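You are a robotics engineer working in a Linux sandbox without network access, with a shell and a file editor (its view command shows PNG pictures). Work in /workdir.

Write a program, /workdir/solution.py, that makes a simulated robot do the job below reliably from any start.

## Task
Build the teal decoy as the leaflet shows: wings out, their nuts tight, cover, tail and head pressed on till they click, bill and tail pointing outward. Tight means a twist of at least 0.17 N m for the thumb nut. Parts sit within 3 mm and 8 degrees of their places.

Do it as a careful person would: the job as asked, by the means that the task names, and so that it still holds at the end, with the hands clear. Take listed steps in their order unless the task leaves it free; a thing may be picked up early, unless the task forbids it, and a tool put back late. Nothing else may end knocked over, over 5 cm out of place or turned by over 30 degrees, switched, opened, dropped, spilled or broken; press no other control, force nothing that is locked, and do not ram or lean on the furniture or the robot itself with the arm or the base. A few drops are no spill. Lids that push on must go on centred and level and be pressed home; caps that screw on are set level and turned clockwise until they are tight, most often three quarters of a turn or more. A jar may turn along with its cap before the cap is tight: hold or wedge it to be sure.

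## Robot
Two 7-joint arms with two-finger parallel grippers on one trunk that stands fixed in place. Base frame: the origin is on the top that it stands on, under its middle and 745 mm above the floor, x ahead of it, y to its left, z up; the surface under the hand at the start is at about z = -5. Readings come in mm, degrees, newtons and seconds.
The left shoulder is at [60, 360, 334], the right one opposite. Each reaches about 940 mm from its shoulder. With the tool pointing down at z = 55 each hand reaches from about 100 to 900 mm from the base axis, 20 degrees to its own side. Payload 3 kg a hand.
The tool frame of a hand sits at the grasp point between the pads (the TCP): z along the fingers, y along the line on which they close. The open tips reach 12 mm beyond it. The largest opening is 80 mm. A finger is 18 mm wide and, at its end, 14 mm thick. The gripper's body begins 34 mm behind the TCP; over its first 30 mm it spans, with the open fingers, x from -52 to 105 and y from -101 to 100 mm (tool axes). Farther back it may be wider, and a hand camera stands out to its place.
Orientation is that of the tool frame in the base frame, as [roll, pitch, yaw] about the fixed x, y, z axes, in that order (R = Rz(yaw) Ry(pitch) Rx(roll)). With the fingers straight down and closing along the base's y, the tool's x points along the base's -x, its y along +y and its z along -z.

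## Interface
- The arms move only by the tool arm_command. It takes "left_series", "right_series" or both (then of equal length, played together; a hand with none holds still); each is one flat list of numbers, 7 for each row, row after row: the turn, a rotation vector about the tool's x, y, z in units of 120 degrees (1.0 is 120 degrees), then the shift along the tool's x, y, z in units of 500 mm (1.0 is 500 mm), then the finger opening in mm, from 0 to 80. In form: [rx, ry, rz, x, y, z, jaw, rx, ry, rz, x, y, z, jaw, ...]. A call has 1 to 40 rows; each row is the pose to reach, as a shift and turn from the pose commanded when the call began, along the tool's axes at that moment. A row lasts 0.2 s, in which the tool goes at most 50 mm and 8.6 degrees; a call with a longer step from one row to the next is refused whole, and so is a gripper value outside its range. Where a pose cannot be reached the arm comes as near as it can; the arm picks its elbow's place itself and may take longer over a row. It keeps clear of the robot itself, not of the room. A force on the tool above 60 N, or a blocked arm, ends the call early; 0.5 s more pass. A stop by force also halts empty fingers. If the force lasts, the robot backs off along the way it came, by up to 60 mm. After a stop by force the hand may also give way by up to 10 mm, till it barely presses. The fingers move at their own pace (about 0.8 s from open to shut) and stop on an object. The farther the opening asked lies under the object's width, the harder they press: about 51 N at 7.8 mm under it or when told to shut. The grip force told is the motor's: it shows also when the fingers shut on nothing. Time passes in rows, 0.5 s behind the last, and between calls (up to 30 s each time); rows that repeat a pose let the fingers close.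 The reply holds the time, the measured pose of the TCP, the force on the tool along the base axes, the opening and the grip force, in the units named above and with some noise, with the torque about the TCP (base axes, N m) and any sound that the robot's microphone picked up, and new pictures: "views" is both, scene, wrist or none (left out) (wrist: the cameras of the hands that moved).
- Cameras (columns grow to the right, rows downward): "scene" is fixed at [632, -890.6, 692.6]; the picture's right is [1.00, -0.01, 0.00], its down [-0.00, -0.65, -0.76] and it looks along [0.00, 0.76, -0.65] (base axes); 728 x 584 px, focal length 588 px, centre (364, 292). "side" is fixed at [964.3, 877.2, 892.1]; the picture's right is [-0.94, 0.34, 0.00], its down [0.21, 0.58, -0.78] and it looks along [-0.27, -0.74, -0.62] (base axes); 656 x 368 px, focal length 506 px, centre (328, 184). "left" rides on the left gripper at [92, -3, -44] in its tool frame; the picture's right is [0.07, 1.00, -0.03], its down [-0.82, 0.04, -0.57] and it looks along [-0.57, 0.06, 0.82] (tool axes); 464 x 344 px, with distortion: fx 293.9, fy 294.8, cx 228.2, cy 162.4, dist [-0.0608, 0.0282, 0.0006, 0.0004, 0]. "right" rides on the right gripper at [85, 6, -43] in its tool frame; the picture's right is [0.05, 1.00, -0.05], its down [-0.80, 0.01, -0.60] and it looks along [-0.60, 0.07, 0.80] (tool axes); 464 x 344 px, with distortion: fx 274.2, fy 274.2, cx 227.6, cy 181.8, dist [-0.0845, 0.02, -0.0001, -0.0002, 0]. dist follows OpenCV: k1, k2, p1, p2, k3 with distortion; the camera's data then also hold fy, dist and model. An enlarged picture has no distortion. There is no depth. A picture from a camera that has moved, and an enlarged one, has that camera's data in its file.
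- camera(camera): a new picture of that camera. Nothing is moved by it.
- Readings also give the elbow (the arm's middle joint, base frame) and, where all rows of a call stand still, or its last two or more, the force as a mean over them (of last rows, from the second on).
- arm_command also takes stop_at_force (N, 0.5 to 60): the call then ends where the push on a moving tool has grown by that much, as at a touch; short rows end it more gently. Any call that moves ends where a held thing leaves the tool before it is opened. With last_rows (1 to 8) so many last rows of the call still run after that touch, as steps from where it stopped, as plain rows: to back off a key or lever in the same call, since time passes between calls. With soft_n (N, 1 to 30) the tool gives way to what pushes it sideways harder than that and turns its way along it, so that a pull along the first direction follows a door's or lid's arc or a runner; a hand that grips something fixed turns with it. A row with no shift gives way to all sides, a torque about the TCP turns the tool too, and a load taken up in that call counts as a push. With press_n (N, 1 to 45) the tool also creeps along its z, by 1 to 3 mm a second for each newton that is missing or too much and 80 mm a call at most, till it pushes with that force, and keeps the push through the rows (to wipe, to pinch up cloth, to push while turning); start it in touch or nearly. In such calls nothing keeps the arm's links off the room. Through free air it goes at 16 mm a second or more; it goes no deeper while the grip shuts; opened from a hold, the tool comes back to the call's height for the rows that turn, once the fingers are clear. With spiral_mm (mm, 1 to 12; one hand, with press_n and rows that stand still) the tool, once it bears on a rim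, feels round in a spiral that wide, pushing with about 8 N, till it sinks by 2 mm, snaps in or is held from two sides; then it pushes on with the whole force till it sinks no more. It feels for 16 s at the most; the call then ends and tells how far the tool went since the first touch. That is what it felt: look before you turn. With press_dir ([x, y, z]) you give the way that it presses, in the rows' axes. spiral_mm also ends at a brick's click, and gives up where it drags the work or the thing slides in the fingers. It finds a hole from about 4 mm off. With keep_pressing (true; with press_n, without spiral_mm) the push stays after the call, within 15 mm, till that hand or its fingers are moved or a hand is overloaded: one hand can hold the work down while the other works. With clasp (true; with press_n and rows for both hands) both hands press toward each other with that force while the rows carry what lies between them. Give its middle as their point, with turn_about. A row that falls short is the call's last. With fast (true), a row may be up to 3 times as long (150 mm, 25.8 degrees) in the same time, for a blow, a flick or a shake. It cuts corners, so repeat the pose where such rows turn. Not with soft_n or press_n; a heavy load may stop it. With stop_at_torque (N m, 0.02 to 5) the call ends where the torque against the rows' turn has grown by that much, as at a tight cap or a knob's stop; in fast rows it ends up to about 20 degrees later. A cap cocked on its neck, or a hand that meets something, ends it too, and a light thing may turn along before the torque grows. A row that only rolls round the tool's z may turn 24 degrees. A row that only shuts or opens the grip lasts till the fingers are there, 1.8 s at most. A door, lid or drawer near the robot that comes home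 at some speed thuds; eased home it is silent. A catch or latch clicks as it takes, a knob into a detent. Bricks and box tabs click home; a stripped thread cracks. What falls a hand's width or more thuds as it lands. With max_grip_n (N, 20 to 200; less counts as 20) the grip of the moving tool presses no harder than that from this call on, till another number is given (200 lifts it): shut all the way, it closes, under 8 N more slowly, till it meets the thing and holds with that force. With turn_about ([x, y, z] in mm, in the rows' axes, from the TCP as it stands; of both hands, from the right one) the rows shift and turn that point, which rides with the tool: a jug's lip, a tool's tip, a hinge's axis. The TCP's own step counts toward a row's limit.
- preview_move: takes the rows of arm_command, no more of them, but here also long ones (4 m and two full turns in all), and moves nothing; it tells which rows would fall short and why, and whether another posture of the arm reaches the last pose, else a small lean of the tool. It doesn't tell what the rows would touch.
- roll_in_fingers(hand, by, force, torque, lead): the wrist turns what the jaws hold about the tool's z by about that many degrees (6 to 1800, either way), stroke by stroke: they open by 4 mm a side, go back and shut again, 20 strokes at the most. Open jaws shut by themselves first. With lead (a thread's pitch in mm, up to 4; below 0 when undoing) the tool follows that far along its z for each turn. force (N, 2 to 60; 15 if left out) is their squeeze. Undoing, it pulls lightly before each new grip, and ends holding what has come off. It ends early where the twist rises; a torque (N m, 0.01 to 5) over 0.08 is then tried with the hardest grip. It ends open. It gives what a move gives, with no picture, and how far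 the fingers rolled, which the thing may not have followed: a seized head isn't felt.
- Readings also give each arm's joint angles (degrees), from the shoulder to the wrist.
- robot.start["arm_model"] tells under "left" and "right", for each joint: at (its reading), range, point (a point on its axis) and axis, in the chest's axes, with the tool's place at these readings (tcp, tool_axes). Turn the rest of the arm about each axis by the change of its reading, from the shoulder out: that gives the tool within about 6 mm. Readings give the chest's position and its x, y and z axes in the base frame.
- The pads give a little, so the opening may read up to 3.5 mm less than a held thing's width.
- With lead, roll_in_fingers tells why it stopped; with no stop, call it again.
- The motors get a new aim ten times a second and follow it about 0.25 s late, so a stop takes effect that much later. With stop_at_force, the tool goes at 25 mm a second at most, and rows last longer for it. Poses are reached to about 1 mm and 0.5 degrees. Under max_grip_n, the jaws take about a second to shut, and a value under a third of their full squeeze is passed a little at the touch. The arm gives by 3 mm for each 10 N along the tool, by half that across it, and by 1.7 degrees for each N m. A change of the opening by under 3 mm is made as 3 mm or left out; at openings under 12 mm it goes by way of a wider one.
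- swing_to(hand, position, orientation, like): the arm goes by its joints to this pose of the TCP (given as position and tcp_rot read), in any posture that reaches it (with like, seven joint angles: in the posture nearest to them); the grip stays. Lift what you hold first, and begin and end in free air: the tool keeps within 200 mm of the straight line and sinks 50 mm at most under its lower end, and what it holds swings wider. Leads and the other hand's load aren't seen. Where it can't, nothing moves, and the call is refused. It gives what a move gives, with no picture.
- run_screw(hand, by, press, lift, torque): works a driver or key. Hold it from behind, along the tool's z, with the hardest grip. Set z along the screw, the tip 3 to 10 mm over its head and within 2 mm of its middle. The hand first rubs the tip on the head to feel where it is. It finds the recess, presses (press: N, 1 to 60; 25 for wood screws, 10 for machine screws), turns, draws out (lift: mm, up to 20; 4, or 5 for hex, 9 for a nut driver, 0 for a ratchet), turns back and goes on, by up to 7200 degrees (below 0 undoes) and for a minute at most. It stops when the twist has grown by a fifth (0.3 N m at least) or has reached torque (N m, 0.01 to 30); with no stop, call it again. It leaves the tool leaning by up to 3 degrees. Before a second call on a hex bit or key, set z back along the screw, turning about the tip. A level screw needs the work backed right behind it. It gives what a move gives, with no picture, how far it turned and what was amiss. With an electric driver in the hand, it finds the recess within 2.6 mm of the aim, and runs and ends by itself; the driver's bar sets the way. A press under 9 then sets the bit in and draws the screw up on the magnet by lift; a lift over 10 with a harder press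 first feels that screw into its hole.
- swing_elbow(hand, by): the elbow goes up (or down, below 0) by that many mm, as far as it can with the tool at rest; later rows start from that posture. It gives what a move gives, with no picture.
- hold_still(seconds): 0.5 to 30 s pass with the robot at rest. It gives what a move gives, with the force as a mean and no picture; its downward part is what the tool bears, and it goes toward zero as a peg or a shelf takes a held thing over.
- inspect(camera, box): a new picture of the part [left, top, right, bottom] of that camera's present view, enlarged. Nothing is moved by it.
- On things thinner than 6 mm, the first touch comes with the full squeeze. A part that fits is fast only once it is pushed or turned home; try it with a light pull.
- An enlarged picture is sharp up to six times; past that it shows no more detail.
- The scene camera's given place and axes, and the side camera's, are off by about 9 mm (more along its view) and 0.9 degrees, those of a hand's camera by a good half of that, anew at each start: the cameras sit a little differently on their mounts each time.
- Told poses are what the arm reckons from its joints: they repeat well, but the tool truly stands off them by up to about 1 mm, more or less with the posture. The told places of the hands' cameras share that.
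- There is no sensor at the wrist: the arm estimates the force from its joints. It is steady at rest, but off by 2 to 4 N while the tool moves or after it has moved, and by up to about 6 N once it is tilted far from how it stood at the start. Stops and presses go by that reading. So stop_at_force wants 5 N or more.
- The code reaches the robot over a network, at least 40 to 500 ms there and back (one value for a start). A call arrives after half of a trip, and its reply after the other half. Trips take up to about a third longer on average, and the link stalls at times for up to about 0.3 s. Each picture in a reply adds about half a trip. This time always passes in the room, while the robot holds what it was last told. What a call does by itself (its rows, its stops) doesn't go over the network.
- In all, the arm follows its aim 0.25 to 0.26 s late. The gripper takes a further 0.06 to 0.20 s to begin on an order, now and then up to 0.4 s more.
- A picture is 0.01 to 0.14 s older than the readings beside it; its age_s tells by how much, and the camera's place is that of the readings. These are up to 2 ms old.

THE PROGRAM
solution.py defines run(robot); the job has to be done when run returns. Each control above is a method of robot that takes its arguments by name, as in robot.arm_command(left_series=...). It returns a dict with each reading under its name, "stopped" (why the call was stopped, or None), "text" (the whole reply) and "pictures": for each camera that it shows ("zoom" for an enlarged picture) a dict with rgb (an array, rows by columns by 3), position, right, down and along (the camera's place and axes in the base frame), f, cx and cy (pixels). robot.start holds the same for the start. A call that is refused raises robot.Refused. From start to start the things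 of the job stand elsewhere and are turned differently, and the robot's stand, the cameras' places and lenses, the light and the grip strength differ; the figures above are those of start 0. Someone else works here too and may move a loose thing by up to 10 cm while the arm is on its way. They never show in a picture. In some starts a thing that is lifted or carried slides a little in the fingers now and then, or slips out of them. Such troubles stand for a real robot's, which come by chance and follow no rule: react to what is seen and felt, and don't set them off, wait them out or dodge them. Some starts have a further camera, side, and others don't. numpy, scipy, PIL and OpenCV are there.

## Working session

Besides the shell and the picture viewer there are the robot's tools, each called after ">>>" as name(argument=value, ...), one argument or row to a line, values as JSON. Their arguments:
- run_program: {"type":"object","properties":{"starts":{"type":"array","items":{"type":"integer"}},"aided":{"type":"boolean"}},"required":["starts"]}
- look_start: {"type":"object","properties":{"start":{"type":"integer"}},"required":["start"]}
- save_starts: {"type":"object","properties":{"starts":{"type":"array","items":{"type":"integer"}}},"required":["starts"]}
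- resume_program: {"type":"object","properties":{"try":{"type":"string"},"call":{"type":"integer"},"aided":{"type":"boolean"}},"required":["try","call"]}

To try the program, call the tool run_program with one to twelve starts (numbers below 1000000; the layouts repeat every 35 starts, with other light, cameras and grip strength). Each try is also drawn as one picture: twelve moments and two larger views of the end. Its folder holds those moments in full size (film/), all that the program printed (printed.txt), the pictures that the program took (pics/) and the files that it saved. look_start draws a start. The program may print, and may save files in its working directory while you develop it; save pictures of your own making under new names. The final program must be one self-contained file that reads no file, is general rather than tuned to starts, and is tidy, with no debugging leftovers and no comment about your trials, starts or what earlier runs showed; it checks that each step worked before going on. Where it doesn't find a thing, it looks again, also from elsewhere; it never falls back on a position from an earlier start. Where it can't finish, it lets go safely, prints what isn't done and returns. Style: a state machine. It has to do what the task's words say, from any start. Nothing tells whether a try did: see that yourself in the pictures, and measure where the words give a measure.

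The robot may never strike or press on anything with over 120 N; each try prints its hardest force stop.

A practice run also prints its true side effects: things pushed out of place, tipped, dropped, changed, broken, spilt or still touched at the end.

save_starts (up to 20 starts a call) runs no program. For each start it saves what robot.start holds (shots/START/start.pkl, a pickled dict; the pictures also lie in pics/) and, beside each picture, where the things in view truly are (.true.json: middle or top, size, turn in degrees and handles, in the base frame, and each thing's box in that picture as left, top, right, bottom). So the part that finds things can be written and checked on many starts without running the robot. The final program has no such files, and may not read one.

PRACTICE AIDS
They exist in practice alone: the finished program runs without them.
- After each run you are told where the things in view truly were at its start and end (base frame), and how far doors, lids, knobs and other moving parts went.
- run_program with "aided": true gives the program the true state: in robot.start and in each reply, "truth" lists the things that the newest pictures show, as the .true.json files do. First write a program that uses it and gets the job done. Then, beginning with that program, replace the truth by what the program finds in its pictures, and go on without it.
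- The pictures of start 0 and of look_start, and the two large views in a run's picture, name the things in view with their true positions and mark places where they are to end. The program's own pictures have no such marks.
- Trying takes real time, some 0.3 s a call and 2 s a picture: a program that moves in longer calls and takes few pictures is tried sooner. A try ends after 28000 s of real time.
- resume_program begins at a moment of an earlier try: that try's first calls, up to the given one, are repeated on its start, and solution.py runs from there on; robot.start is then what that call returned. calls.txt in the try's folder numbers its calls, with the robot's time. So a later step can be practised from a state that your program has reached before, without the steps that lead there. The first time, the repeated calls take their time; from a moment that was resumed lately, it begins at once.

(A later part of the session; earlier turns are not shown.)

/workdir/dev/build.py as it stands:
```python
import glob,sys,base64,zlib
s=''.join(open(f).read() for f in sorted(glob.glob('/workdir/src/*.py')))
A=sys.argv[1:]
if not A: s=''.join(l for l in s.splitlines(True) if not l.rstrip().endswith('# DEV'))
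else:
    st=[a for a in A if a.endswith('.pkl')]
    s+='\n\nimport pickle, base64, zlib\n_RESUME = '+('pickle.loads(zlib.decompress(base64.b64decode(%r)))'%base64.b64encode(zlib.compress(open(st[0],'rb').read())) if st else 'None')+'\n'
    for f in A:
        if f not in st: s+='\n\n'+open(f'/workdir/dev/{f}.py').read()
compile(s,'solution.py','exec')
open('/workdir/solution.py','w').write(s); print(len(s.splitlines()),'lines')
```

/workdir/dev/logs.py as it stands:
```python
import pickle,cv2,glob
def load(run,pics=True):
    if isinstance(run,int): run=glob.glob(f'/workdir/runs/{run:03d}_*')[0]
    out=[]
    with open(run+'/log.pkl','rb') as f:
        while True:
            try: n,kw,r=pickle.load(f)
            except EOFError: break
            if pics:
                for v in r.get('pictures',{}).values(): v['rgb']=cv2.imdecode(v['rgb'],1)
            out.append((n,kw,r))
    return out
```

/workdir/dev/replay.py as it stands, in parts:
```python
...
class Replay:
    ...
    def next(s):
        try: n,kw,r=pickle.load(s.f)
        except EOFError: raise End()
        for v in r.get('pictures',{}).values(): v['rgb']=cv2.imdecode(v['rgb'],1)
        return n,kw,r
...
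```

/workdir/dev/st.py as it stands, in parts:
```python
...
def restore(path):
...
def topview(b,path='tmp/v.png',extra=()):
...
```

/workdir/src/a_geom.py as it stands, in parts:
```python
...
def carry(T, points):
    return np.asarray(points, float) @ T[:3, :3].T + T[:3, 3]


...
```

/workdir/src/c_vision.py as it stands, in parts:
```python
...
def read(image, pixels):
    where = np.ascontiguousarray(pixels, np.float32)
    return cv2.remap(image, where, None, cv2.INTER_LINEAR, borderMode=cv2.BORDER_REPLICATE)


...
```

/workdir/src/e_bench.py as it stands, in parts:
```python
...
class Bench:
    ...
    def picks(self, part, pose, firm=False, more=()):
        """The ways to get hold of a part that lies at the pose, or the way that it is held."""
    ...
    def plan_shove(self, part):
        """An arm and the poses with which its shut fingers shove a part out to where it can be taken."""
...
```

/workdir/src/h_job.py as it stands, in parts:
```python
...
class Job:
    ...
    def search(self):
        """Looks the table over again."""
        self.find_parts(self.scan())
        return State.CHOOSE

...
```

View /workdir/runs/030_start210/film.png

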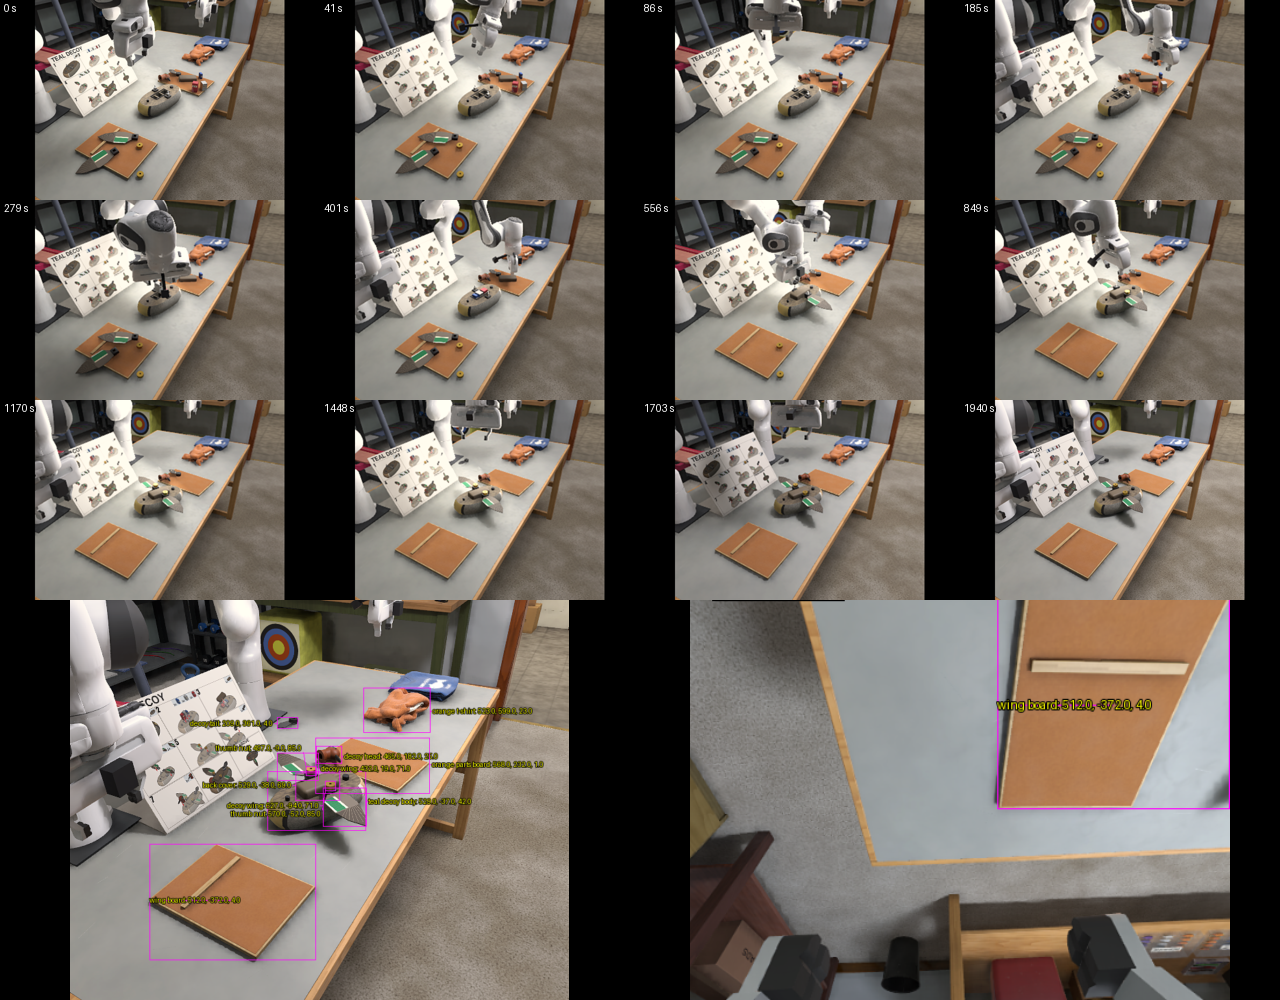

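```bash
cd /workdir && ls runs/030_start210 runs/030_start210/pics | head -30; grep -n "left the tool" runs/030_start210/calls.txt | head; sed -n 1,8p runs/030_start210/calls.txt | cut -c1-250; cat dev/pics.py; cat dev/t20.py; ls dev; df -h . | tail -1
```

```text
runs/030_start210:
calls.txt
film
film.png
pics
printed.txt
solution.py

runs/030_start210/pics:
000_left.json
000_left.png
000_right.json
000_right.png
000_scene.json
000_scene.png
000_side.json
000_side.png
001_left.json
001_left.png
002_right.json
002_right.png
007_zoom.json
007_zoom.png
008_zoom.json
008_zoom.png
009_zoom.json
009_zoom.png
010_zoom.json
010_zoom.png
013_zoom.json
1 0.1 s camera
2 0.3 s camera
3 4.1 s arm_command
4 5.4 s swing_to
5 8.5 s arm_command
6 8.7 s inspect
7 8.9 s inspect
8 9.2 s inspect
import sys,pickle,cv2,numpy as np
run='runs/'+sys.argv[1]; R=[tuple(map(int,a.split('-'))) for a in sys.argv[2:]]
f=open(run+'/log.pkl','rb'); k=-1; ims=[]
while k<R[-1][1]:
    n,kw,r=pickle.load(f)
    if n=='refused': continue
    k+=1
    if n=='inspect' and any(a<=k<=b for a,b in R):
        im=cv2.imdecode(r['pictures']['zoom']['rgb'],1)[:,:,::-1]; s=min(400/im.shape[1],300/im.shape[0]); im=cv2.resize(im,None,fx=s,fy=s,interpolation=cv2.INTER_AREA)
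        im=np.pad(im,((0,301-im.shape[0]),(0,401-im.shape[1]),(0,0))).copy(); cv2.putText(im,str(k),(5,20),0,.6,(0,255,255),2); ims.append(im)
ims+=[ims[0]*0]*(-len(ims)%3)
cv2.imwrite('tmp/v.png',np.vstack([np.hstack(ims[i:i+3]) for i in range(0,len(ims),3)]))
import sys; sys.path.insert(0,'dev')
from logs import load
import numpy as np
L=[l for l in load('runs/'+sys.argv[1],False) if l[0]!='refused']
for k in range(int(sys.argv[2]),int(sys.argv[3])+1):
    n,kw,r=L[k]; h=kw.get('hand') or ('left' if 'left_series' in kw else 'right')
    if n=='inspect': continue
    s=kw.get(h+'_series')
    print(k,n,h,'rows',len(s)//7 if s else kw,'jaw',round(s[-1],1) if s else None,'w',r[h+'_width'],'ff',r[h+'_finger_force'],r[h+'_position'],r[h+'_ft_force'],r[h+'_wrist_torque'],r.get('stopped'),r.get('heard'))
    if len(sys.argv)>4: print('    ',[(t['name'],t['centre'],t.get('yaw')) for t in r.get('truth',[]) if any(w in t['name'] for w in sys.argv[4:])])
build.py
collect.py
data.py
dims.py
env.py
exp.py
exp_cock.py
exp_nut.py
fit_body.py
fit_parts.py
handpic.py
iktest.py
lib0.py
logs.py
logwrap.py
montage.py
nuts.py
pics.py
replay.py
st.py
stable.py
sub.py
sum.py
sv.py
t1.py
t10.py
t11.py
t12.py
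t13.py
t14.py
t15.py
t16.py
t17.py
t18.py
t2.py
t20.py
t21.py
t22.py
t23.py
t24.py
t25.py
t26.py
t27.py
t28.py
t29.py
t3.py
t30.py
t31.py
t32.py
t33.py
t34.py
t35.py
t36.py
t37.py
t38.py
t39.py
t4.py
t40.py
t41.py
t42.py
t43.py
t44.py
t45.py
t5.py
t6.py
t7.py
t8.py
t9.py
tab.py
tab2.py
tr.sh
/dev/vda        252G  7.6G   74G  10% /
```

```bash
cd /workdir && python3 dev/build.py logwrap && cat dev/st.py dev/replay.py dev/logs.py dev/env.py | head -120
```

```text
2098 lines
from env import *
def restore(path):
    R=pickle.load(open(path,'rb')); run=os.path.dirname(path); L=load(run,False)
    class F:
        class Refused(Exception): pass
        start=pickle.load(open(run+'/log.pkl','rb'))[2]
        def camera(s,camera): return s.start
    for v in F.start['pictures'].values(): v['rgb']=cv2.imdecode(v['rgb'],1)
    job=Job(F()); b=job.bench
    b.body,b.table,b.hull,b.parts,b.fixtures,b.spots,job.leaflet=R['body'],R['table'],b.hull.scaled(R['scale']),kit(R['scale']),R['fixtures'],R['spots'],R['leaflet']
    for a,m in zip(b.arms,R['mounts']): a.mount[:]=m
    for p,(T,m) in zip(b.parts,R['parts']): p.pose,p.mounted=T,m
    for n,kw,r in [l for l in L[1:] if l[0]!='refused'][:R['n']]: b.arms[0].readings.update(r)
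    return job,b,L
def topview(b,path='tmp/v.png',extra=()):
    im=np.full((600,1300,3),255,np.uint8); px=lambda P:np.c_[650-P[:,1],850-P[:,0]].astype(np.int32)
    for (u,v),r in zip(px(b.spots),b.spots[:,3]):
        if r>0: cv2.circle(im,(int(u),int(v)),int(1+r/12),(0,170,0) if r>50 else (150,220,150),-1)
    for u,v in px(b.fixtures[::3]): cv2.circle(im,(int(u),int(v)),0,(0,140,255))
    for k,(sh,T) in enumerate(b.things()+list(extra)):
        for s in sh.solids: cv2.polylines(im,[cv2.convexHull(px(carry(T,s.rings.reshape(-1,3))))],True,(0,0,0) if k<len(b.things()) else (0,0,255))
    cv2.imwrite(path,cv2.resize(im,None,fx=.75,fy=.75,interpolation=cv2.INTER_AREA))
"""Replays a logged try through the program that made it; gives the Job as it stood at a call."""
import sys,os,pickle,time,resource,cv2,numpy as np
sys.path.insert(0,'/workdir/dev')
class End(BaseException): pass
class Replay:
    class Refused(Exception): pass
    def __init__(s,run,until):
        s.f=open(run+'/log.pkl','rb'); s.start=s.next()[2]; s.n=0; s.until=until; s.last=s.start
    def next(s):
        try: n,kw,r=pickle.load(s.f)
        except EOFError: raise End()
        for v in r.get('pictures',{}).values(): v['rgb']=cv2.imdecode(v['rgb'],1)
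        return n,kw,r
    def __getattr__(s,name):
        def call(**kw):
            if s.n>=s.until: raise End()
            n,_,r=s.next()
            if n=='refused': raise s.Refused(r['text'])
            assert n==name,(s.n,n,name); s.n+=1; s.last=r; return r
        return call
def replay(run,until=10**6):
    src=open(run+'/solution.py').read().split('\n\nimport pickle, base64')[0]
    G={}; exec(compile(src,run+'/solution.py','exec'),G)
    np.set_printoptions(precision=2,suppress=True,linewidth=200)
    job=G['Job'](Replay(run,until))
    try: job.run()
    except End: pass
    return job,G
if __name__=='__main__':
    t=time.time(); job,G=replay(sys.argv[1],int(sys.argv[2]))
    print('time',time.time()-t,'max rss MB',resource.getrusage(resource.RUSAGE_SELF).ru_maxrss/1024)
import pickle,cv2,glob
def load(run,pics=True):
    if isinstance(run,int): run=glob.glob(f'/workdir/runs/{run:03d}_*')[0]
    out=[]
    with open(run+'/log.pkl','rb') as f:
        while True:
            try: n,kw,r=pickle.load(f)
            except EOFError: break
            if pics:
                for v in r.get('pictures',{}).values(): v['rgb']=cv2.imdecode(v['rgb'],1)
            out.append((n,kw,r))
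    return out
import glob,pickle,sys,time,os
sys.path.insert(0,'/workdir/dev')
for _f in sorted(glob.glob('/workdir/src/*.py')): exec(compile(open(_f).read(),_f,'exec'))
from logs import load
from montage import montage
from tab import truth
np.set_printoptions(precision=2,suppress=True,linewidth=200)
class Fake:
    class Refused(Exception): pass
    def __init__(s,start): s.start=pickle.load(open(f'/workdir/shots/{start}/start.pkl','rb'))
    def camera(s,camera): return s.start
def draw(view,items,up=2):
    im=cv2.resize((255*(view.rgb[...,::-1]/255.)**0.7).astype(np.uint8),None,fx=up,fy=up,interpolation=cv2.INTER_CUBIC)
    for sh,T in items:
        m=Match(sh,T,view,1.5,count=400)
        if not len(m.points): continue
        s=m.support(0,0.6)
        for p,k in zip(m.pixels,s): cv2.circle(im,tuple(np.rint(((p+.5)*up-.5)*8).astype(int)),8,(0,int(255*k),int(255*(1-k))),-1,cv2.LINE_AA,3)
    return im
```

>>> run_program(
  starts=[210,213,218,219,220,221,222,223],
)

```text
start 210: the program ran to its end; ended at 1588 s after 476 calls; force stops 0; side effects: none; picture: runs/031_start210/film.png
truly, at the start (base frame, mm): teal decoy body middle [534.0, -32.0, 42.0], turned -107.0 degrees; decoy battery pack middle [652.0, 145.0, 35.0], turned 8.0 degrees; wing motor middle [687.0, 183.0, 29.0], turned 40.0 degrees; remote receiver middle [634.0, 295.0, 24.0], turned -137.0 degrees; decoy wing middle [492.0, -466.0, 8.0], turned 156.0 degrees; decoy wing middle [491.0, -335.0, 14.0], turned -69.0 degrees; back cover middle [573.0, 244.0, 19.0], turned -152.0 degrees; thumb nut middle [598.0, -338.0, 14.0], turned 29.0 degrees; thumb nut middle [663.0, -445.0, 2.0], turned 87.0 degrees; decoy tail middle [481.0, 269.0, 22.0], turned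 -172.0 degrees; decoy head middle [465.0, 182.0, 25.0], turned 153.0 degrees; orange parts board middle [568.0, 232.0, 1.0], turned 80.0 degrees; wing board middle [512.0, -372.0, 4.0], turned 86.0 degrees
truly, at the end (base frame, mm): teal decoy body middle [527.0, -35.0, 42.0], turned -133.0 degrees; decoy battery pack middle [545.0, -15.0, 47.0], turned -133.0 degrees; wing motor middle [521.0, -41.0, 53.0], turned 47.0 degrees; remote receiver middle [502.0, -62.0, 57.0], turned -133.0 degrees; decoy wing middle [609.0, -111.0, 71.0], turned -133.0 degrees; decoy wing middle [445.0, 42.0, 71.0], turned -133.0 degrees; back cover middle [526.0, -35.0, 69.0], turned 47.0 degrees; thumb nut middle [501.0, 0.0, 85.0], turned -154.0 degrees; thumb nut middle [563.0, -58.0, 85.0], turned -93.0 degrees; decoy tail middle [454.0, -114.0, 72.0], turned -133.0 degrees; decoy head middle [595.0, 40.0, 88.0], turned -133.0 degrees; orange t-shirt middle [523.0, 599.0, 23.0], its own corners (two of the hem, then the upper outer ends) [[568.0, 471.0, -3.0], [541.0, 697.0, -4.0], [431.0, 594.0, -1.0], [480.0, 522.0, -4.0]], the middle of its top edge [446.0, 624.0, 8.0], 18% lying open; wing board middle [512.0, -372.0, 4.0], turned 86.0 degrees; orange parts board middle [568.0, 232.0, 1.0], turned 80.0 degrees
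troubles 3 | The decoy is built. | real 1429 cpu 115 MB 368

start 213: the program ran to its end; ended at 1649 s after 464 calls; force stops 0; side effects: none; picture: runs/031_start213/film.png
truly, at the start (base frame, mm): teal decoy body middle [552.0, 47.0, 38.0], turned -98.0 degrees; decoy battery pack middle [632.0, 180.0, 6.0], turned -5.0 degrees; wing motor middle [584.0, 444.0, 13.0], turned 116.0 degrees; remote receiver middle [659.0, 338.0, 21.0], turned -162.0 degrees; decoy wing middle [535.0, -258.0, 8.0], turned -82.0 degrees; decoy wing middle [545.0, -159.0, 9.0], turned -89.0 degrees; back cover middle [616.0, 302.0, 15.0], turned 135.0 degrees; thumb nut middle [673.0, -240.0, 10.0], turned 12.0 degrees; thumb nut middle [703.0, -160.0, 10.0], turned -53.0 degrees; decoy tail middle [460.0, 342.0, 19.0], turned -16.0 degrees; decoy head middle [434.0, 269.0, 8.0], turned -69.0 degrees; wing board middle [567.0, -224.0, 0.0], turned 77.0 degrees; orange parts board middle [580.0, 318.0, -2.0], turned 107.0 degrees
truly, at the end (base frame, mm): teal decoy body middle [550.0, 44.0, 38.0], turned -98.0 degrees; decoy battery pack middle [554.0, 70.0, 43.0], turned 82.0 degrees; wing motor middle [549.0, 35.0, 49.0], turned 83.0 degrees; remote receiver middle [545.0, 7.0, 53.0], turned 82.0 degrees; decoy wing middle [660.0, 28.0, 67.0], turned -98.0 degrees; decoy wing middle [440.0, 59.0, 67.0], turned -98.0 degrees; back cover middle [550.0, 43.0, 65.0], turned 82.0 degrees; thumb nut middle [593.0, 45.0, 81.0], turned -155.0 degrees; thumb nut middle [509.0, 57.0, 81.0], turned 162.0 degrees; decoy tail middle [536.0, -62.0, 68.0], turned -98.0 degrees; decoy head middle [563.0, 143.0, 84.0], turned -98.0 degrees; orange t-shirt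 middle [531.0, 720.0, 19.0], its own corners (two of the hem, then the upper outer ends) [[577.0, 593.0, -7.0], [547.0, 819.0, -7.0], [438.0, 714.0, -5.0], [488.0, 643.0, -7.0]], the middle of its top edge [453.0, 745.0, 4.0], 18% lying open; orange parts board middle [580.0, 318.0, -2.0], turned 107.0 degrees; wing board middle [567.0, -224.0, 0.0], turned 77.0 degrees
troubles 1 | The decoy is built. | real 1488 cpu 123 MB 363

start 218: the program ran to its end; ended at 1823 s after 486 calls; force stops 0; side effects: none; picture: runs/031_start218/film.png
truly, at the start (base frame, mm): teal decoy body middle [668.0, 52.0, 47.0], turned -94.0 degrees; decoy battery pack middle [691.0, 421.0, 39.0], turned 59.0 degrees; wing motor middle [769.0, 391.0, 14.0], turned -76.0 degrees; remote receiver middle [680.0, 214.0, 15.0], turned 86.0 degrees; decoy wing middle [546.0, -309.0, 17.0], turned 120.0 degrees; decoy wing middle [513.0, -197.0, 16.0], turned 93.0 degrees; back cover middle [594.0, 328.0, 22.0], turned 118.0 degrees; thumb nut middle [709.0, -166.0, 5.0], turned 24.0 degrees; thumb nut middle [698.0, -242.0, 5.0], turned -43.0 degrees; decoy tail middle [501.0, 386.0, 26.0], turned 55.0 degrees; decoy head middle [530.0, 203.0, 16.0], turned -107.0 degrees; orange parts board middle [574.0, 343.0, 4.0], turned 91.0 degrees; wing board middle [546.0, -265.0, 7.0], turned 99.0 degrees; decoy leaflet middle [196.0, -2.0, 130.0], turned 97.0 degrees
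truly, at the end (base frame, mm): teal decoy body middle [661.0, 54.0, 47.0], turned -108.0 degrees; decoy battery pack middle [669.0, 80.0, 52.0], turned 72.0 degrees; wing motor middle [658.0, 45.0, 58.0], turned 72.0 degrees; remote receiver middle [649.0, 17.0, 63.0], turned 72.0 degrees; decoy wing middle [774.0, 16.0, 78.0], turned -109.0 degrees; decoy wing middle [548.0, 90.0, 78.0], turned -108.0 degrees; back cover middle [661.0, 53.0, 75.0], turned 72.0 degrees; thumb nut middle [706.0, 47.0, 92.0], turned -109.0 degrees; thumb nut middle [621.0, 75.0, 92.0], turned -142.0 degrees; decoy tail middle [626.0, -55.0, 79.0], turned -108.0 degrees; decoy head middle [694.0, 155.0, 95.0], turned -108.0 degrees; orange t-shirt middle [522.0, 698.0, 25.0], its own corners (two of the hem, then the upper outer ends) [[571.0, 572.0, -1.0], [535.0, 797.0, -1.0], [429.0, 689.0, 1.0], [481.0, 619.0, -2.0]], the middle of its top edge [443.0, 720.0, 10.0], 18% lying open; orange parts board middle [574.0, 343.0, 4.0], turned 91.0 degrees; wing board middle [546.0, -265.0, 7.0], turned 99.0 degrees
truly, parts that move: brown card box lid flap turns from 90 (shut) to 0 (open) degrees: -0 at the start, -0 to -0 on the way, -0 at the end; brown card box right lid wing turns from 90 (shut) to 0 (open) degrees: 0 at the start, 0 to 0 on the way, 0 at the end; brown card box lid turns from 90 (shut) to 0 (open) degrees: -0 at the start, -0 to -0 on the way, -0 at the end
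troubles 3 | The decoy is built. | real 1642 cpu 117 MB 362

start 219: the program ran to its end; ended at 1884 s after 618 calls; force stops 0; side effects: none; picture: runs/031_start219/film.png
truly, at the start (base frame, mm): teal decoy body middle [446.0, 45.0, 47.0], turned -179.0 degrees; decoy battery pack middle [598.0, 245.0, 39.0], turned -12.0 degrees; wing motor middle [598.0, 433.0, 33.0], turned 96.0 degrees; remote receiver middle [580.0, 383.0, 28.0], turned -50.0 degrees; decoy wing middle [537.0, -337.0, 16.0], turned -104.0 degrees; decoy wing middle [501.0, -195.0, 15.0], turned -106.0 degrees; back cover middle [533.0, 309.0, 22.0], turned 120.0 degrees; thumb nut middle [681.0, -229.0, 18.0], turned 48.0 degrees; thumb nut middle [681.0, -372.0, 18.0], turned 92.0 degrees; decoy tail middle [435.0, 410.0, 26.0], turned -17.0 degrees; decoy head middle [476.0, 221.0, 18.0], turned -96.0 degrees; orange parts board middle [528.0, 336.0, 4.0], turned 87.0 degrees; wing board middle [553.0, -292.0, 8.0], turned 88.0 degrees
truly, at the end (base frame, mm): teal decoy body middle [442.0, 41.0, 47.0], turned 178.0 degrees; decoy battery pack middle [469.0, 40.0, 52.0], turned -2.0 degrees; wing motor middle [433.0, 40.0, 58.0], turned 178.0 degrees; remote receiver middle [404.0, 41.0, 63.0], turned 179.0 degrees; decoy wing middle [438.0, -76.0, 77.0], turned 178.0 degrees; decoy wing middle [445.0, 157.0, 77.0], turned 178.0 degrees; back cover middle [441.0, 41.0, 75.0], turned -2.0 degrees; thumb nut middle [448.0, -4.0, 91.0], turned 127.0 degrees; thumb nut middle [451.0, 84.0, 91.0], turned -167.0 degrees; decoy tail middle [330.0, 42.0, 78.0], turned -177.0 degrees; decoy head middle [474.0, -128.0, 17.0], turned 77.0 degrees; orange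 t-shirt middle [488.0, 698.0, 26.0], its own corners (two of the hem, then the upper outer ends) [[538.0, 572.0, 0.0], [500.0, 797.0, 0.0], [395.0, 689.0, 2.0], [448.0, 619.0, -1.0]], the middle of its top edge [409.0, 720.0, 11.0], 18% lying open; orange parts board middle [528.0, 336.0, 4.0], turned 87.0 degrees; wing board middle [553.0, -292.0, 8.0], turned 88.0 degrees
troubles 6 | Not done: head | real 1754 cpu 216 MB 365

start 220: the program ran to its end; ended at 1362 s after 427 calls; force stops 0; side effects: none; picture: runs/031_start220/film.png
truly, at the start (base frame, mm): teal decoy body middle [634.0, 115.0, 42.0], turned -125.0 degrees; decoy battery pack middle [682.0, 332.0, 34.0], turned 34.0 degrees; wing motor middle [731.0, 393.0, 8.0], turned -91.0 degrees; remote receiver middle [705.0, 480.0, 12.0], turned -3.0 degrees; decoy wing middle [599.0, -333.0, 6.0], turned -173.0 degrees; decoy wing middle [572.0, -145.0, 12.0], turned 123.0 degrees; back cover middle [576.0, 334.0, 17.0], turned -153.0 degrees; thumb nut middle [695.0, -285.0, 14.0], turned -149.0 degrees; thumb nut middle [697.0, -125.0, 14.0], turned 28.0 degrees; decoy tail middle [475.0, 434.0, 21.0], turned 39.0 degrees; decoy head middle [472.0, 305.0, 24.0], turned 48.0 degrees; wing board middle [598.0, -214.0, 4.0], turned 98.0 degrees; orange parts board middle [559.0, 364.0, 0.0], turned 91.0 degrees
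truly, at the end (base frame, mm): teal decoy body middle [627.0, 118.0, 42.0], turned -153.0 degrees; decoy battery pack middle [650.0, 129.0, 47.0], turned -153.0 degrees; wing motor middle [619.0, 114.0, 53.0], turned -153.0 degrees; remote receiver middle [593.0, 101.0, 57.0], turned -153.0 degrees; decoy wing middle [677.0, 16.0, 72.0], turned -154.0 degrees; decoy wing middle [575.0, 218.0, 72.0], turned -153.0 degrees; back cover middle [626.0, 117.0, 69.0], turned 27.0 degrees; thumb nut middle [614.0, 159.0, 85.0], turned 174.0 degrees; thumb nut middle [653.0, 83.0, 85.0], turned -11.0 degrees; decoy tail middle [529.0, 69.0, 72.0], turned -154.0 degrees; decoy head middle [717.0, 163.0, 89.0], turned -153.0 degrees; orange t-shirt middle [502.0, 745.0, 22.0], its own corners (two of the hem, then the upper outer ends) [[556.0, 620.0, -4.0], [512.0, 844.0, -4.0], [410.0, 733.0, -1.0], [464.0, 665.0, -4.0]], the middle of its top edge [422.0, 764.0, 8.0], 18% lying open; orange parts board middle [559.0, 364.0, 0.0], turned 91.0 degrees
troubles 2 | The decoy is built. | real 1290 cpu 84 MB 361

start 221: the program ran to its end; ended at 1498 s after 424 calls; force stops 0; side effects: none; picture: runs/031_start221/film.png
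truly, at the start (base frame, mm): teal decoy body middle [570.0, -62.0, 42.0], turned 177.0 degrees; decoy battery pack middle [617.0, 322.0, 34.0], turned 125.0 degrees; wing motor middle [688.0, 338.0, 28.0], turned -66.0 degrees; remote receiver middle [687.0, 257.0, 23.0], turned -179.0 degrees; decoy wing middle [450.0, -345.0, 13.0], turned 97.0 degrees; decoy wing middle [495.0, -224.0, 13.0], turned 88.0 degrees; back cover middle [565.0, 288.0, 18.0], turned -78.0 degrees; thumb nut middle [654.0, -258.0, 14.0], turned 85.0 degrees; thumb nut middle [642.0, -364.0, 14.0], turned 119.0 degrees; decoy tail middle [449.0, 351.0, 21.0], turned -87.0 degrees; decoy head middle [493.0, 261.0, 24.0], turned 77.0 degrees; wing board middle [525.0, -271.0, 4.0], turned 89.0 degrees; orange parts board middle [561.0, 299.0, 1.0], turned 89.0 degrees
truly, at the end (base frame, mm): teal decoy body middle [570.0, -64.0, 42.0], turned 175.0 degrees; decoy battery pack middle [596.0, -66.0, 47.0], turned 175.0 degrees; wing motor middle [561.0, -63.0, 53.0], turned 175.0 degrees; remote receiver middle [533.0, -60.0, 57.0], turned 174.0 degrees; decoy wing middle [559.0, -176.0, 71.0], turned 174.0 degrees; decoy wing middle [581.0, 48.0, 71.0], turned 174.0 degrees; back cover middle [569.0, -64.0, 69.0], turned -6.0 degrees; thumb nut middle [573.0, -107.0, 85.0], turned 125.0 degrees; thumb nut middle [581.0, -22.0, 85.0], turned -140.0 degrees; decoy tail middle [462.0, -54.0, 72.0], turned 175.0 degrees; decoy head middle [670.0, -74.0, 88.0], turned 174.0 degrees; orange t-shirt middle [531.0, 692.0, 22.0], its own corners (two of the hem, then the upper outer ends) [[573.0, 563.0, -3.0], [551.0, 790.0, -4.0], [439.0, 690.0, -1.0], [486.0, 616.0, -4.0]], the middle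 of its top edge [454.0, 719.0, 8.0], 18% lying open; orange parts board middle [561.0, 299.0, 1.0], turned 89.0 degrees; wing board middle [525.0, -271.0, 4.0], turned 89.0 degrees
troubles 0 | The decoy is built. | real 1345 cpu 74 MB 360

start 222: the program ran to its end; ended at 1569 s after 459 calls; force stops 0; side effects: none; picture: runs/031_start222/film.png
truly, at the start (base frame, mm): teal decoy body middle [590.0, 81.0, 49.0], turned 96.0 degrees; decoy battery pack middle [639.0, 303.0, 40.0], turned 65.0 degrees; wing motor middle [547.0, 444.0, 35.0], turned -153.0 degrees; remote receiver middle [689.0, 391.0, 18.0], turned 167.0 degrees; decoy wing middle [619.0, -297.0, 13.0], turned -161.0 degrees; decoy wing middle [563.0, -135.0, 18.0], turned -87.0 degrees; back cover middle [558.0, 342.0, 24.0], turned -42.0 degrees; thumb nut middle [723.0, -159.0, 18.0], turned -100.0 degrees; thumb nut middle [734.0, -316.0, 12.0], turned 8.0 degrees; decoy tail middle [443.0, 397.0, 27.0], turned 155.0 degrees; decoy head middle [475.0, 315.0, 44.0], turned 89.0 degrees; wing board middle [607.0, -206.0, 8.0], turned 98.0 degrees; orange parts board middle [548.0, 365.0, 6.0], turned 99.0 degrees
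truly, at the end (base frame, mm): teal decoy body middle [591.0, 75.0, 49.0], turned 87.0 degrees; decoy battery pack middle [589.0, 48.0, 54.0], turned 87.0 degrees; wing motor middle [591.0, 84.0, 60.0], turned 87.0 degrees; remote receiver middle [593.0, 114.0, 65.0], turned 87.0 degrees; decoy wing middle [474.0, 81.0, 80.0], turned 87.0 degrees; decoy wing middle [708.0, 69.0, 80.0], turned 87.0 degrees; back cover middle [591.0, 76.0, 77.0], turned 87.0 degrees; thumb nut middle [547.0, 69.0, 94.0], turned -169.0 degrees; thumb nut middle [635.0, 65.0, 94.0], turned -163.0 degrees; decoy tail middle [597.0, 187.0, 80.0], turned 87.0 degrees; decoy head middle [585.0, -30.0, 97.0], turned 87.0 degrees; orange t-shirt middle [456.0, 717.0, 27.0], its own corners (two of the hem, then the upper outer ends) [[519.0, 596.0, 2.0], [460.0, 816.0, 1.0], [366.0, 699.0, 4.0], [424.0, 634.0, 1.0]], the middle of its top edge [376.0, 731.0, 13.0], 18% lying open; orange parts board middle [548.0, 365.0, 6.0], turned 99.0 degrees
troubles 1 | The decoy is built. | real 1520 cpu 198 MB 362

start 223: the program ran to its end; ended at 1512 s after 417 calls; force stops 0; side effects: none; picture: runs/031_start223/film.png
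truly, at the start (base frame, mm): teal decoy body middle [490.0, -19.0, 41.0], turned 77.0 degrees; decoy battery pack middle [672.0, 185.0, 33.0], turned -102.0 degrees; wing motor middle [726.0, 259.0, 27.0], turned -51.0 degrees; remote receiver middle [655.0, 331.0, 22.0], turned -105.0 degrees; decoy wing middle [517.0, -322.0, 9.0], turned -88.0 degrees; decoy wing middle [683.0, -208.0, 4.0], turned 160.0 degrees; back cover middle [589.0, 249.0, 17.0], turned 108.0 degrees; thumb nut middle [628.0, -347.0, 11.0], turned 21.0 degrees; thumb nut middle [635.0, -456.0, 0.0], turned 154.0 degrees; decoy tail middle [514.0, 322.0, 20.0], turned -105.0 degrees; decoy head middle [473.0, 233.0, 23.0], turned 18.0 degrees; wing board middle [542.0, -302.0, 1.0], turned 80.0 degrees; orange parts board middle [599.0, 259.0, -1.0], turned 90.0 degrees; decoy leaflet middle [187.0, -84.0, 126.0], turned 93.0 degrees; orange t-shirt middle [561.0, 636.0, 21.0], its own corners (two of the hem, then the upper outer ends) [[601.0, 506.0, -5.0], [583.0, 733.0, -6.0], [469.0, 635.0, -3.0], [515.0, 561.0, -6.0]], the middle of its top edge [485.0, 664.0, 6.0], 18% lying open
truly, at the end (base frame, mm): teal decoy body middle [544.0, -25.0, 41.0], turned -23.0 degrees; decoy battery pack middle [520.0, -15.0, 46.0], turned 156.0 degrees; wing motor middle [552.0, -28.0, 52.0], turned 157.0 degrees; remote receiver middle [579.0, -39.0, 56.0], turned 157.0 degrees; decoy wing middle [589.0, 80.0, 71.0], turned -23.0 degrees; decoy wing middle [499.0, -130.0, 71.0], turned -23.0 degrees; back cover middle [545.0, -25.0, 68.0], turned -23.0 degrees; thumb nut middle [520.0, -62.0, 85.0], turned 93.0 degrees; thumb nut middle [554.0, 18.0, 85.0], turned 72.0 degrees; decoy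 tail middle [645.0, -68.0, 72.0], turned -23.0 degrees; decoy head middle [450.0, 15.0, 88.0], turned -23.0 degrees; orange t-shirt middle [561.0, 636.0, 21.0], its own corners (two of the hem, then the upper outer ends) [[601.0, 506.0, -5.0], [583.0, 733.0, -6.0], [469.0, 635.0, -3.0], [515.0, 561.0, -6.0]], the middle of its top edge [485.0, 664.0, 6.0], 18% lying open; wing board middle [542.0, -302.0, 1.0], turned 80.0 degrees; orange parts board middle [599.0, 259.0, -1.0], turned 90.0 degrees
troubles 2 | The decoy is built. | real 1409 cpu 71 MB 360
```

```bash
cd /workdir && python3 dev/sum.py 031 2>&1 | cut -c1-220
```

```text
== 031_start210
  cal 0.67 found 0.48 exam 0.70 last 0.01 body 0.10 held 0.54 check 0.52 | handovers 1 asides 1 shoves 0 doubtful 0 presses 0 screws 2
   PICK right nut  #226 t=598 -> the right nut is not where it was
   CHECK right nut  #294 t=892 -> the body is not where it was
   CHECK left nut  #350 t=1226 -> the body is not where it was
   tighten  right nut  #314 t=959 wedged True rose ['10.0'] body turned 0.9
   tighten  left nut  #370 t=1291 wedged True rose ['10.0'] body turned -1.4
== 031_start213
  cal 0.69 found 0.36 exam 0.71 last 0.06 body 0.51 held 0.62 check 0.61 | handovers 2 asides 0 shoves 0 doubtful 0 presses 1 screws 2
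   PICK tail  #339 t=1339 -> the tail is not where it was
   tighten  right nut  #272 t=956 wedged True rose ['10.0'] body turned -0.3
   tighten  left nut  #321 t=1271 wedged True rose ['10.0'] body turned 0.2
== 031_start218
  cal 0.69 found 0.51 exam 0.67 last 0.05 body 0.10 held 0.64 check 0.58 | handovers 2 asides 1 shoves 0 doubtful 0 presses 1 screws 2
   CHECK right nut  #269 t=970 -> the body is not where it was
   PICK left nut  #307 t=1116 -> the left nut is not where it was
   CHECK left nut  #373 t=1488 -> the body is not where it was
   tighten  right nut  #286 t=1032 wedged True rose ['10.0'] body turned -1.5
   tighten  left nut  #389 t=1544 wedged True rose ['10.0'] body turned 1.1
== 031_start219
  cal 0.68 found 0.54 exam 0.71 last 0.66 body 0.55 held 0.67 check 0.62 | handovers 1 asides 1 shoves 4 doubtful 0 presses 1 screws 2
   PICK tail  #344 t=1270 -> the tail slipped out of the left hand
   HAND_OVER head  #432 t=1454 -> the head slipped out of the right hand
   SHOVE head  #478 t=1534 -> there is no way to handle the head
   SHOVE head  #524 t=1642 -> there is no way to handle the head
   SHOVE head  #569 t=1743 -> there is no way to handle the head
   SHOVE head  #615 t=1847 -> there is no way to handle the head
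   tighten  right nut  #281 t=898 wedged True rose ['10.0'] body turned -0.1
   tighten  left nut  #326 t=1209 wedged True rose ['2.0'] body turned 0.2
== 031_start220
  cal 0.68 found 0.52 exam 0.68 last 0.63 body 0.08 held 0.63 check 0.55 | handovers 2 asides 0 shoves 0 doubtful 0 presses 1 screws 2
   CHECK right nut  #264 t=786 -> the body is not where it was
   CHECK left nut  #319 t=1074 -> the body is not where it was
   tighten  right nut  #282 t=840 wedged True rose ['10.0'] body turned 1.7
   tighten  left nut  #337 t=1135 wedged True rose ['10.0'] body turned 1.7
== 031_start221
  cal 0.63 found 0.54 exam 0.68 last 0.67 body 0.51 held 0.61 check 0.60 | handovers 1 asides 2 shoves 0 doubtful 0 presses 1 screws 2
   tighten  right nut  #305 t=989 wedged True rose ['1.0'] body turned -2.1
   tighten  left nut  #346 t=1262 wedged True rose ['1.0'] body turned -0.1
== 031_start222
  cal 0.71 found 0.46 exam 0.71 last 0.63 body 0.53 held 0.60 check 0.58 | handovers 0 asides 2 shoves 0 doubtful 0 presses 0 screws 2
   PICK battery  #74 t=203 -> the battery slipped out of the left hand
   tighten  right nut  #330 t=1049 wedged True rose ['45.0', '45.0', '21.0'] body turned -5.1
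   tighten  left nut  #376 t=1352 wedged True rose ['15.0'] body turned 0.6
== 031_start223
  cal 0.69 found 0.58 exam 0.68 last 0.63 body 0.05 held 0.59 check 0.58 | handovers 2 asides 0 shoves 0 doubtful 0 presses 0 screws 2
   CHECK right nut  #249 t=829 -> the body is not where it was
   CHECK left nut  #311 t=1225 -> the body is not where it was
   tighten  right nut  #269 t=895 wedged True rose ['10.0'] body turned 0.0
   tighten  left nut  #331 t=1292 wedged True rose ['15.0'] body turned 1.9
```

```bash
cd /workdir && awk '/CHOOSE left nut/{p=1} p' runs/031_start219/out.txt | grep -v "body merit\|   found" | cut -c1-200 | tail -130
```

```text
CHOOSE left nut  #340 t=1262
EXAMINE tail  #340 t=1262
   examined 0.71 [435.12 409.84  25.91] 0.2
PLAN tail  #344 t=1270
   plan False [('left', 1.2, 6.6, 0), ('left', 1.1, 4.1, 0)]
PICK tail  #344 t=1270
   last look 0.69 [-0.66 -0.13  0.13 -0.07 -0.12 -0.06]
   took 30.4 31.1 [-1.2  0.   1.3] [0.56 0.37]
      [350 arm_command] stopped in row 2 (left hand): the held thing left the tool; the commanded pose is now the measured one
Trouble: the tail slipped out of the left hand
RECOVER tail  #350 t=1281
   body anew [0.55 0.27 0.56 0.29 0.56 0.28 0.55 0.28] [-0.17  0.14  0.05  0.01  0.04  0.02]
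SEARCH tail  #357 t=1302
CHOOSE tail  #390 t=1339
EXAMINE tail  #390 t=1339
   examined 0.73 [430.62 411.13  25.86] 0.3
PLAN tail  #394 t=1354
   plan False [('left', 1.2, 5.8, 5), ('left', 1.4, 3.4, 5)]
PICK tail  #394 t=1354
   last look 0.71 [-0.49  0.11  0.35 -0.02 -0.04 -0.05]
   took 30.4 31.1 [-0.9 -1.   0.2] [0.45 0.45]
   lifted [-0.2  1.  -1.1]
ALIGN tail  #400 t=1368
   held merit - 0.68 [ 0.21  0.21  0.6  -0.05  1.02 -0.16]
SEAT tail  #406 t=1385
      [407 arm_command] stopped in row 20 (left hand): the force on the tool changed by as much as was asked; the commanded pose now lies on the row's line, as far along as the tool got
   short 1.3 [-0.5  1.   0.5] [-0.04 -0.22  1.34]
   press [-0.8  0.7  4.9] [ 0.06 -0.32  1.14]
   press [ 0.   1.7 10. ] [-0.14 -0.42  1.14]
   press [-2.1  1.6 17.4] [-0.04 -0.42  1.04]
   press [-3.7  3.2 22.4] [ 0.06 -0.42  0.84]
      [412 arm_command] heard: snap
   press [-0.1  2.6 24.8] [-0.14 -0.02  0.04]
CHECK tail  #414 t=1397
   check 0.64 [-0.01  0.13  0.07  0.06 -0.19  4.83]
CHOOSE tail  #419 t=1414
EXAMINE head  #419 t=1414
   examined 0.77 [647.29 -85.32  17.07] 93.7
PLAN head  #425 t=1438
   plan False [('right', 0.7, 13.4, 11), ('left', 2.4, 26.0, 45), ('left', 2.4, 26.0, 0)]
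PICK head  #425 t=1438
   last look 0.66 [ 0.47 -0.67 -0.01 -0.06  0.01  0.  ]
   took 37.0 36.4 [ 0.2  0.  -0.1] [0.63 0.37]
   lifted [-0.5  1.4 -0.2]
HAND_OVER head  #432 t=1454
      [433 arm_command] stopped in row 15 (right hand): the held thing left the tool; the commanded pose is now the measured one
Trouble: the head slipped out of the right hand
RECOVER head  #433 t=1458
   body anew [0.55 0.23 0.56 0.22 0.55 0.22 0.55 0.22] [ 0.31  0.47 -0.11 -0.02  0.04 -0.05]
SEARCH head  #441 t=1482
CHOOSE head  #474 t=1520
EXAMINE head  #474 t=1520
   examined 0.73 [ 474.1  -127.5    16.85] 93.9
PLAN head  #478 t=1534
SHOVE head  #478 t=1534
Trouble: there is no way to handle the head
RECOVER head  #478 t=1534
   body anew [0.55 0.23 0.56 0.23 0.56 0.23 0.55 0.23] [ 0.    0.06 -0.01  0.   -0.   -0.  ]
SEARCH head  #487 t=1589
CHOOSE head  #520 t=1627
EXAMINE head  #520 t=1627
   examined 0.73 [ 473.9  -127.35   16.95] 93.9
PLAN head  #524 t=1642
SHOVE head  #524 t=1642
Trouble: there is no way to handle the head
RECOVER head  #524 t=1642
   body anew [0.56 0.22 0.56 0.22 0.55 0.22 0.55 0.22] [ 0.04 -0.11  0.01  0.   -0.01  0.01]
SEARCH head  #533 t=1694
CHOOSE head  #565 t=1729
EXAMINE head  #565 t=1729
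   examined 0.74 [ 473.8  -127.49   16.85] 94.0
PLAN head  #569 t=1743
SHOVE head  #569 t=1743
Trouble: there is no way to handle the head
RECOVER head  #569 t=1743
   body anew [0.56 0.22 0.56 0.22 0.56 0.23 0.56 0.23] [-0.03  0.13  0.08 -0.    0.01  0.03]
SEARCH head  #578 t=1796
CHOOSE head  #611 t=1832
EXAMINE head  #611 t=1832
   examined 0.73 [ 473.91 -127.4    16.88] 93.9
PLAN head  #615 t=1847
SHOVE head  #615 t=1847
Trouble: there is no way to handle the head
GIVE_UP head  #615 t=1847
Not done: head
```

```bash
cd /workdir && cat > dev/t46.py <<'E'
import glob,re,sys,numpy as np
sys.path.insert(0,'dev')
from logs import load
np.set_printoptions(precision=0,suppress=True)
n=0
for run in sorted(glob.glob('runs/0[2-9]*')):
    try: O=open(run+'/out.txt').read().splitlines()
    except: continue
    n+=1; L=None; st=''
    for i,l in enumerate(O):
        if l[:2].isupper(): st=l
        m=re.match(r'Trouble: the (.*) slipped out of the (\w+) hand',l)
        if m:
            try:
                L=L or [x for x in load(run,False) if x[0]!='refused']
                k=int(re.search(r'#(\d+)',O[i+1]).group(1))
                p=np.array(L[k][2][m.group(2)+'_position'])
            except Exception as e: print(run,'?',e); continue
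            ex=next((x for x in O[i:] if 'examined' in x and float(x.split()[1])>0.5),None)
            q=np.array([float(v) for v in re.search(r'\[(.*)\]',ex).group(1).split()]) if ex else p*np.nan
            print(run[5:],st.split()[0],m.group(1),p,'->',q,'dist %.0f'%np.linalg.norm((p-q)[:2]),ex and ex.split()[-1])
print(n)
E
python3 dev/t46.py; grep -n "" runs/030_start210/calls.txt | sed -n 355,400p | awk '{printf "%s ", $0} END{print ""}'
```

```text
020_start7 PICK tail [444. 291.  68.] -> [509. 301.  17.] dist 65 170.8
023_start48 ALIGN left nut [ 587. -228.   94.] -> [ 608. -281.   11.] dist 57 0.3
024_start42 ALIGN battery [628. 190. 193.] -> [585. 197.  22.] dist 44 90.0
024_start42 SET_ASIDE left wing [ 504. -182.  167.] -> [ 563. -277.   15.] dist 113 176.8
024_start44 ALIGN left wing [ 497. -461.  240.] -> [ 549. -386.   12.] dist 91 4.6
025_start45 HAND_OVER motor [687. 324.  88.] -> [699. 307.  20.] dist 21 108.1
025_start60 SET_ASIDE left nut [ 709. -246.   63.] -> [ 748. -229.    9.] dist 43 51.3
026_start52 ALIGN left nut [ 632. -167.  113.] -> [ 644. -225.   18.] dist 60 0.1
026_start95 PICK motor [589. 195. 104.] -> [578. 139.  11.] dist 57 90.1
026_start95 HAND_OVER motor [546. 251.  95.] -> [563. 146.  11.] dist 106 90.1
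027_start130 PICK battery [675. 353. 104.] -> [679. 349.  18.] dist 5 77.9
027_start130 HAND_OVER battery [697. 348. 111.] -> [nan nan nan] dist nan None
027_start66 PICK right nut [ 742. -377.   59.] -> [ 687. -301.   14.] dist 94 0.1
027_start66 PICK left nut [ 749. -443.   59.] -> [ 759. -442.    3.] dist 10 0.2
027_start69 PICK head [437. 390.  72.] -> [428. 433.  20.] dist 44 93.7
028_start124 PICK right wing [ 589. -417.   58.] -> [ 584. -344.   14.] dist 73 10.0
028_start124 ALIGN right nut [ 630. -164.  107.] -> [ 687. -351.    3.] dist 196 0.1
028_start165 RECOVER cover [475. 502. 285.] -> [464. 483.   6.] dist 22 179.7
028_start165 HAND_OVER cover [497. 376.  92.] -> [477. 416.  13.] dist 44 172.6
028_start165 PICK left wing [ 569. -191.   68.] -> [ 501. -176.   14.] dist 69 0.1
028_start165 PICK left wing [ 303. -294.   54.] -> [ 358. -340.   -1.] dist 72 2.1
028_start165 RECOVER tail [468. 356. 231.] -> [417. 520.   4.] dist 172 170.7
028_start165 PICK head [363. 155.  65.] -> [351. 132.  13.] dist 26 93.4
028_start91 PICK head [461. 328.  73.] -> [448. 303.  18.] dist 28 76.2
029_start74 ALIGN left wing [ 383. -192.  149.] -> [ 454. -204.   15.] dist 72 0.5
029_start74 ALIGN left wing [ 382. -194.  149.] -> [ 407. -195.   13.] dist 25 4.3
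031_start219 PICK tail [412. 417.  72.] -> [431. 411.  26.] dist 20 0.3
031_start219 HAND_OVER head [ 508. -200.  151.] -> [ 474. -128.   17.] dist 80 93.9
031_start222 PICK battery [637. 303. 118.] -> [639. 303.  39.] dist 2 0.1
64
355:355 1294.8 s inspect 356:356 1297.8 s arm_command 357:357 1298.0 s inspect 358:358 1298.2 s inspect 359:359 1298.4 s inspect 360:360 1298.7 s inspect 361:361 1301.8 s arm_command 362:362 1302.0 s inspect 363:363 1302.2 s inspect 364:364 1302.6 s inspect 365:365 1302.8 s inspect 366:366 1306.4 s arm_command 367:367 1310.9 s arm_command 368:368 1311.0 s inspect 369:369 1311.3 s inspect 370:370 1311.5 s inspect 371:371 1311.8 s inspect 372:372 1314.7 s arm_command 373:373 1314.8 s inspect 374:374 1315.0 s inspect 375:375 1315.3 s inspect 376:376 1315.5 s inspect 377:377 1318.7 s arm_command 378:378 1318.8 s inspect 379:379 1319.1 s inspect 380:380 1319.3 s inspect 381:381 1319.5 s inspect 382:382 1331.7 s arm_command 383:383 1331.9 s inspect 384:384 1338.0 s arm_command 385:385 1338.3 s inspect 386:386 1345.9 s arm_command 387:387 1350.3 s arm_command 388:388 1350.5 s inspect 389:389 1358.0 s arm_command 390:390 1364.5 s arm_command 391:391 1364.6 s inspect 392:392 1370.7 s arm_command 393:393 1370.8 s inspect 394:394 1378.2 s arm_command 395:395 1382.1 s arm_command 396:396 1383.5 s swing_to 397:397 1389.2 s arm_command 398:398 1389.4 s inspect 399:399 1396.3 s arm_command 400:400 1401.0 s arm_command 
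```

```bash
cd /workdir && ls runs/031_start219/*.pkl && cat > dev/t47.py <<'E'
from st import *
job,b,L=restore('runs/031_start219/state_520.pkl')
topview(b)
p=b.parts[-1]; print(p.pose, carry(p.pose,p.shape.middle))
t=time.time(); print(len(b.picks(p,p.pose)),time.time()-t)
t=time.time(); print(b.plan_shove(p),time.time()-t)
E
python3 dev/t47.py; grep -ln "plan_shove" dev/*.py
```

```text
runs/031_start219/log.pkl
runs/031_start219/state_115.pkl
runs/031_start219/state_141.pkl
runs/031_start219/state_181.pkl
runs/031_start219/state_195.pkl
runs/031_start219/state_222.pkl
runs/031_start219/state_248.pkl
runs/031_start219/state_294.pkl
runs/031_start219/state_340.pkl
runs/031_start219/state_390.pkl
runs/031_start219/state_419.pkl
runs/031_start219/state_474.pkl
runs/031_start219/state_520.pkl
runs/031_start219/state_565.pkl
runs/031_start219/state_611.pkl
runs/031_start219/state_64.pkl
runs/031_start219/state_92.pkl
[[   0.23    0.06    0.97  447.66]
 [   0.97   -0.02   -0.23 -102.06]
 [   0.01    1.     -0.07   18.92]
 [   0.      0.      0.      1.  ]] [ 474.18 -127.3    16.62]
0 0.6345674991607666
None 27.110032320022583
dev/t18.py
dev/t40.py
dev/t47.py
```

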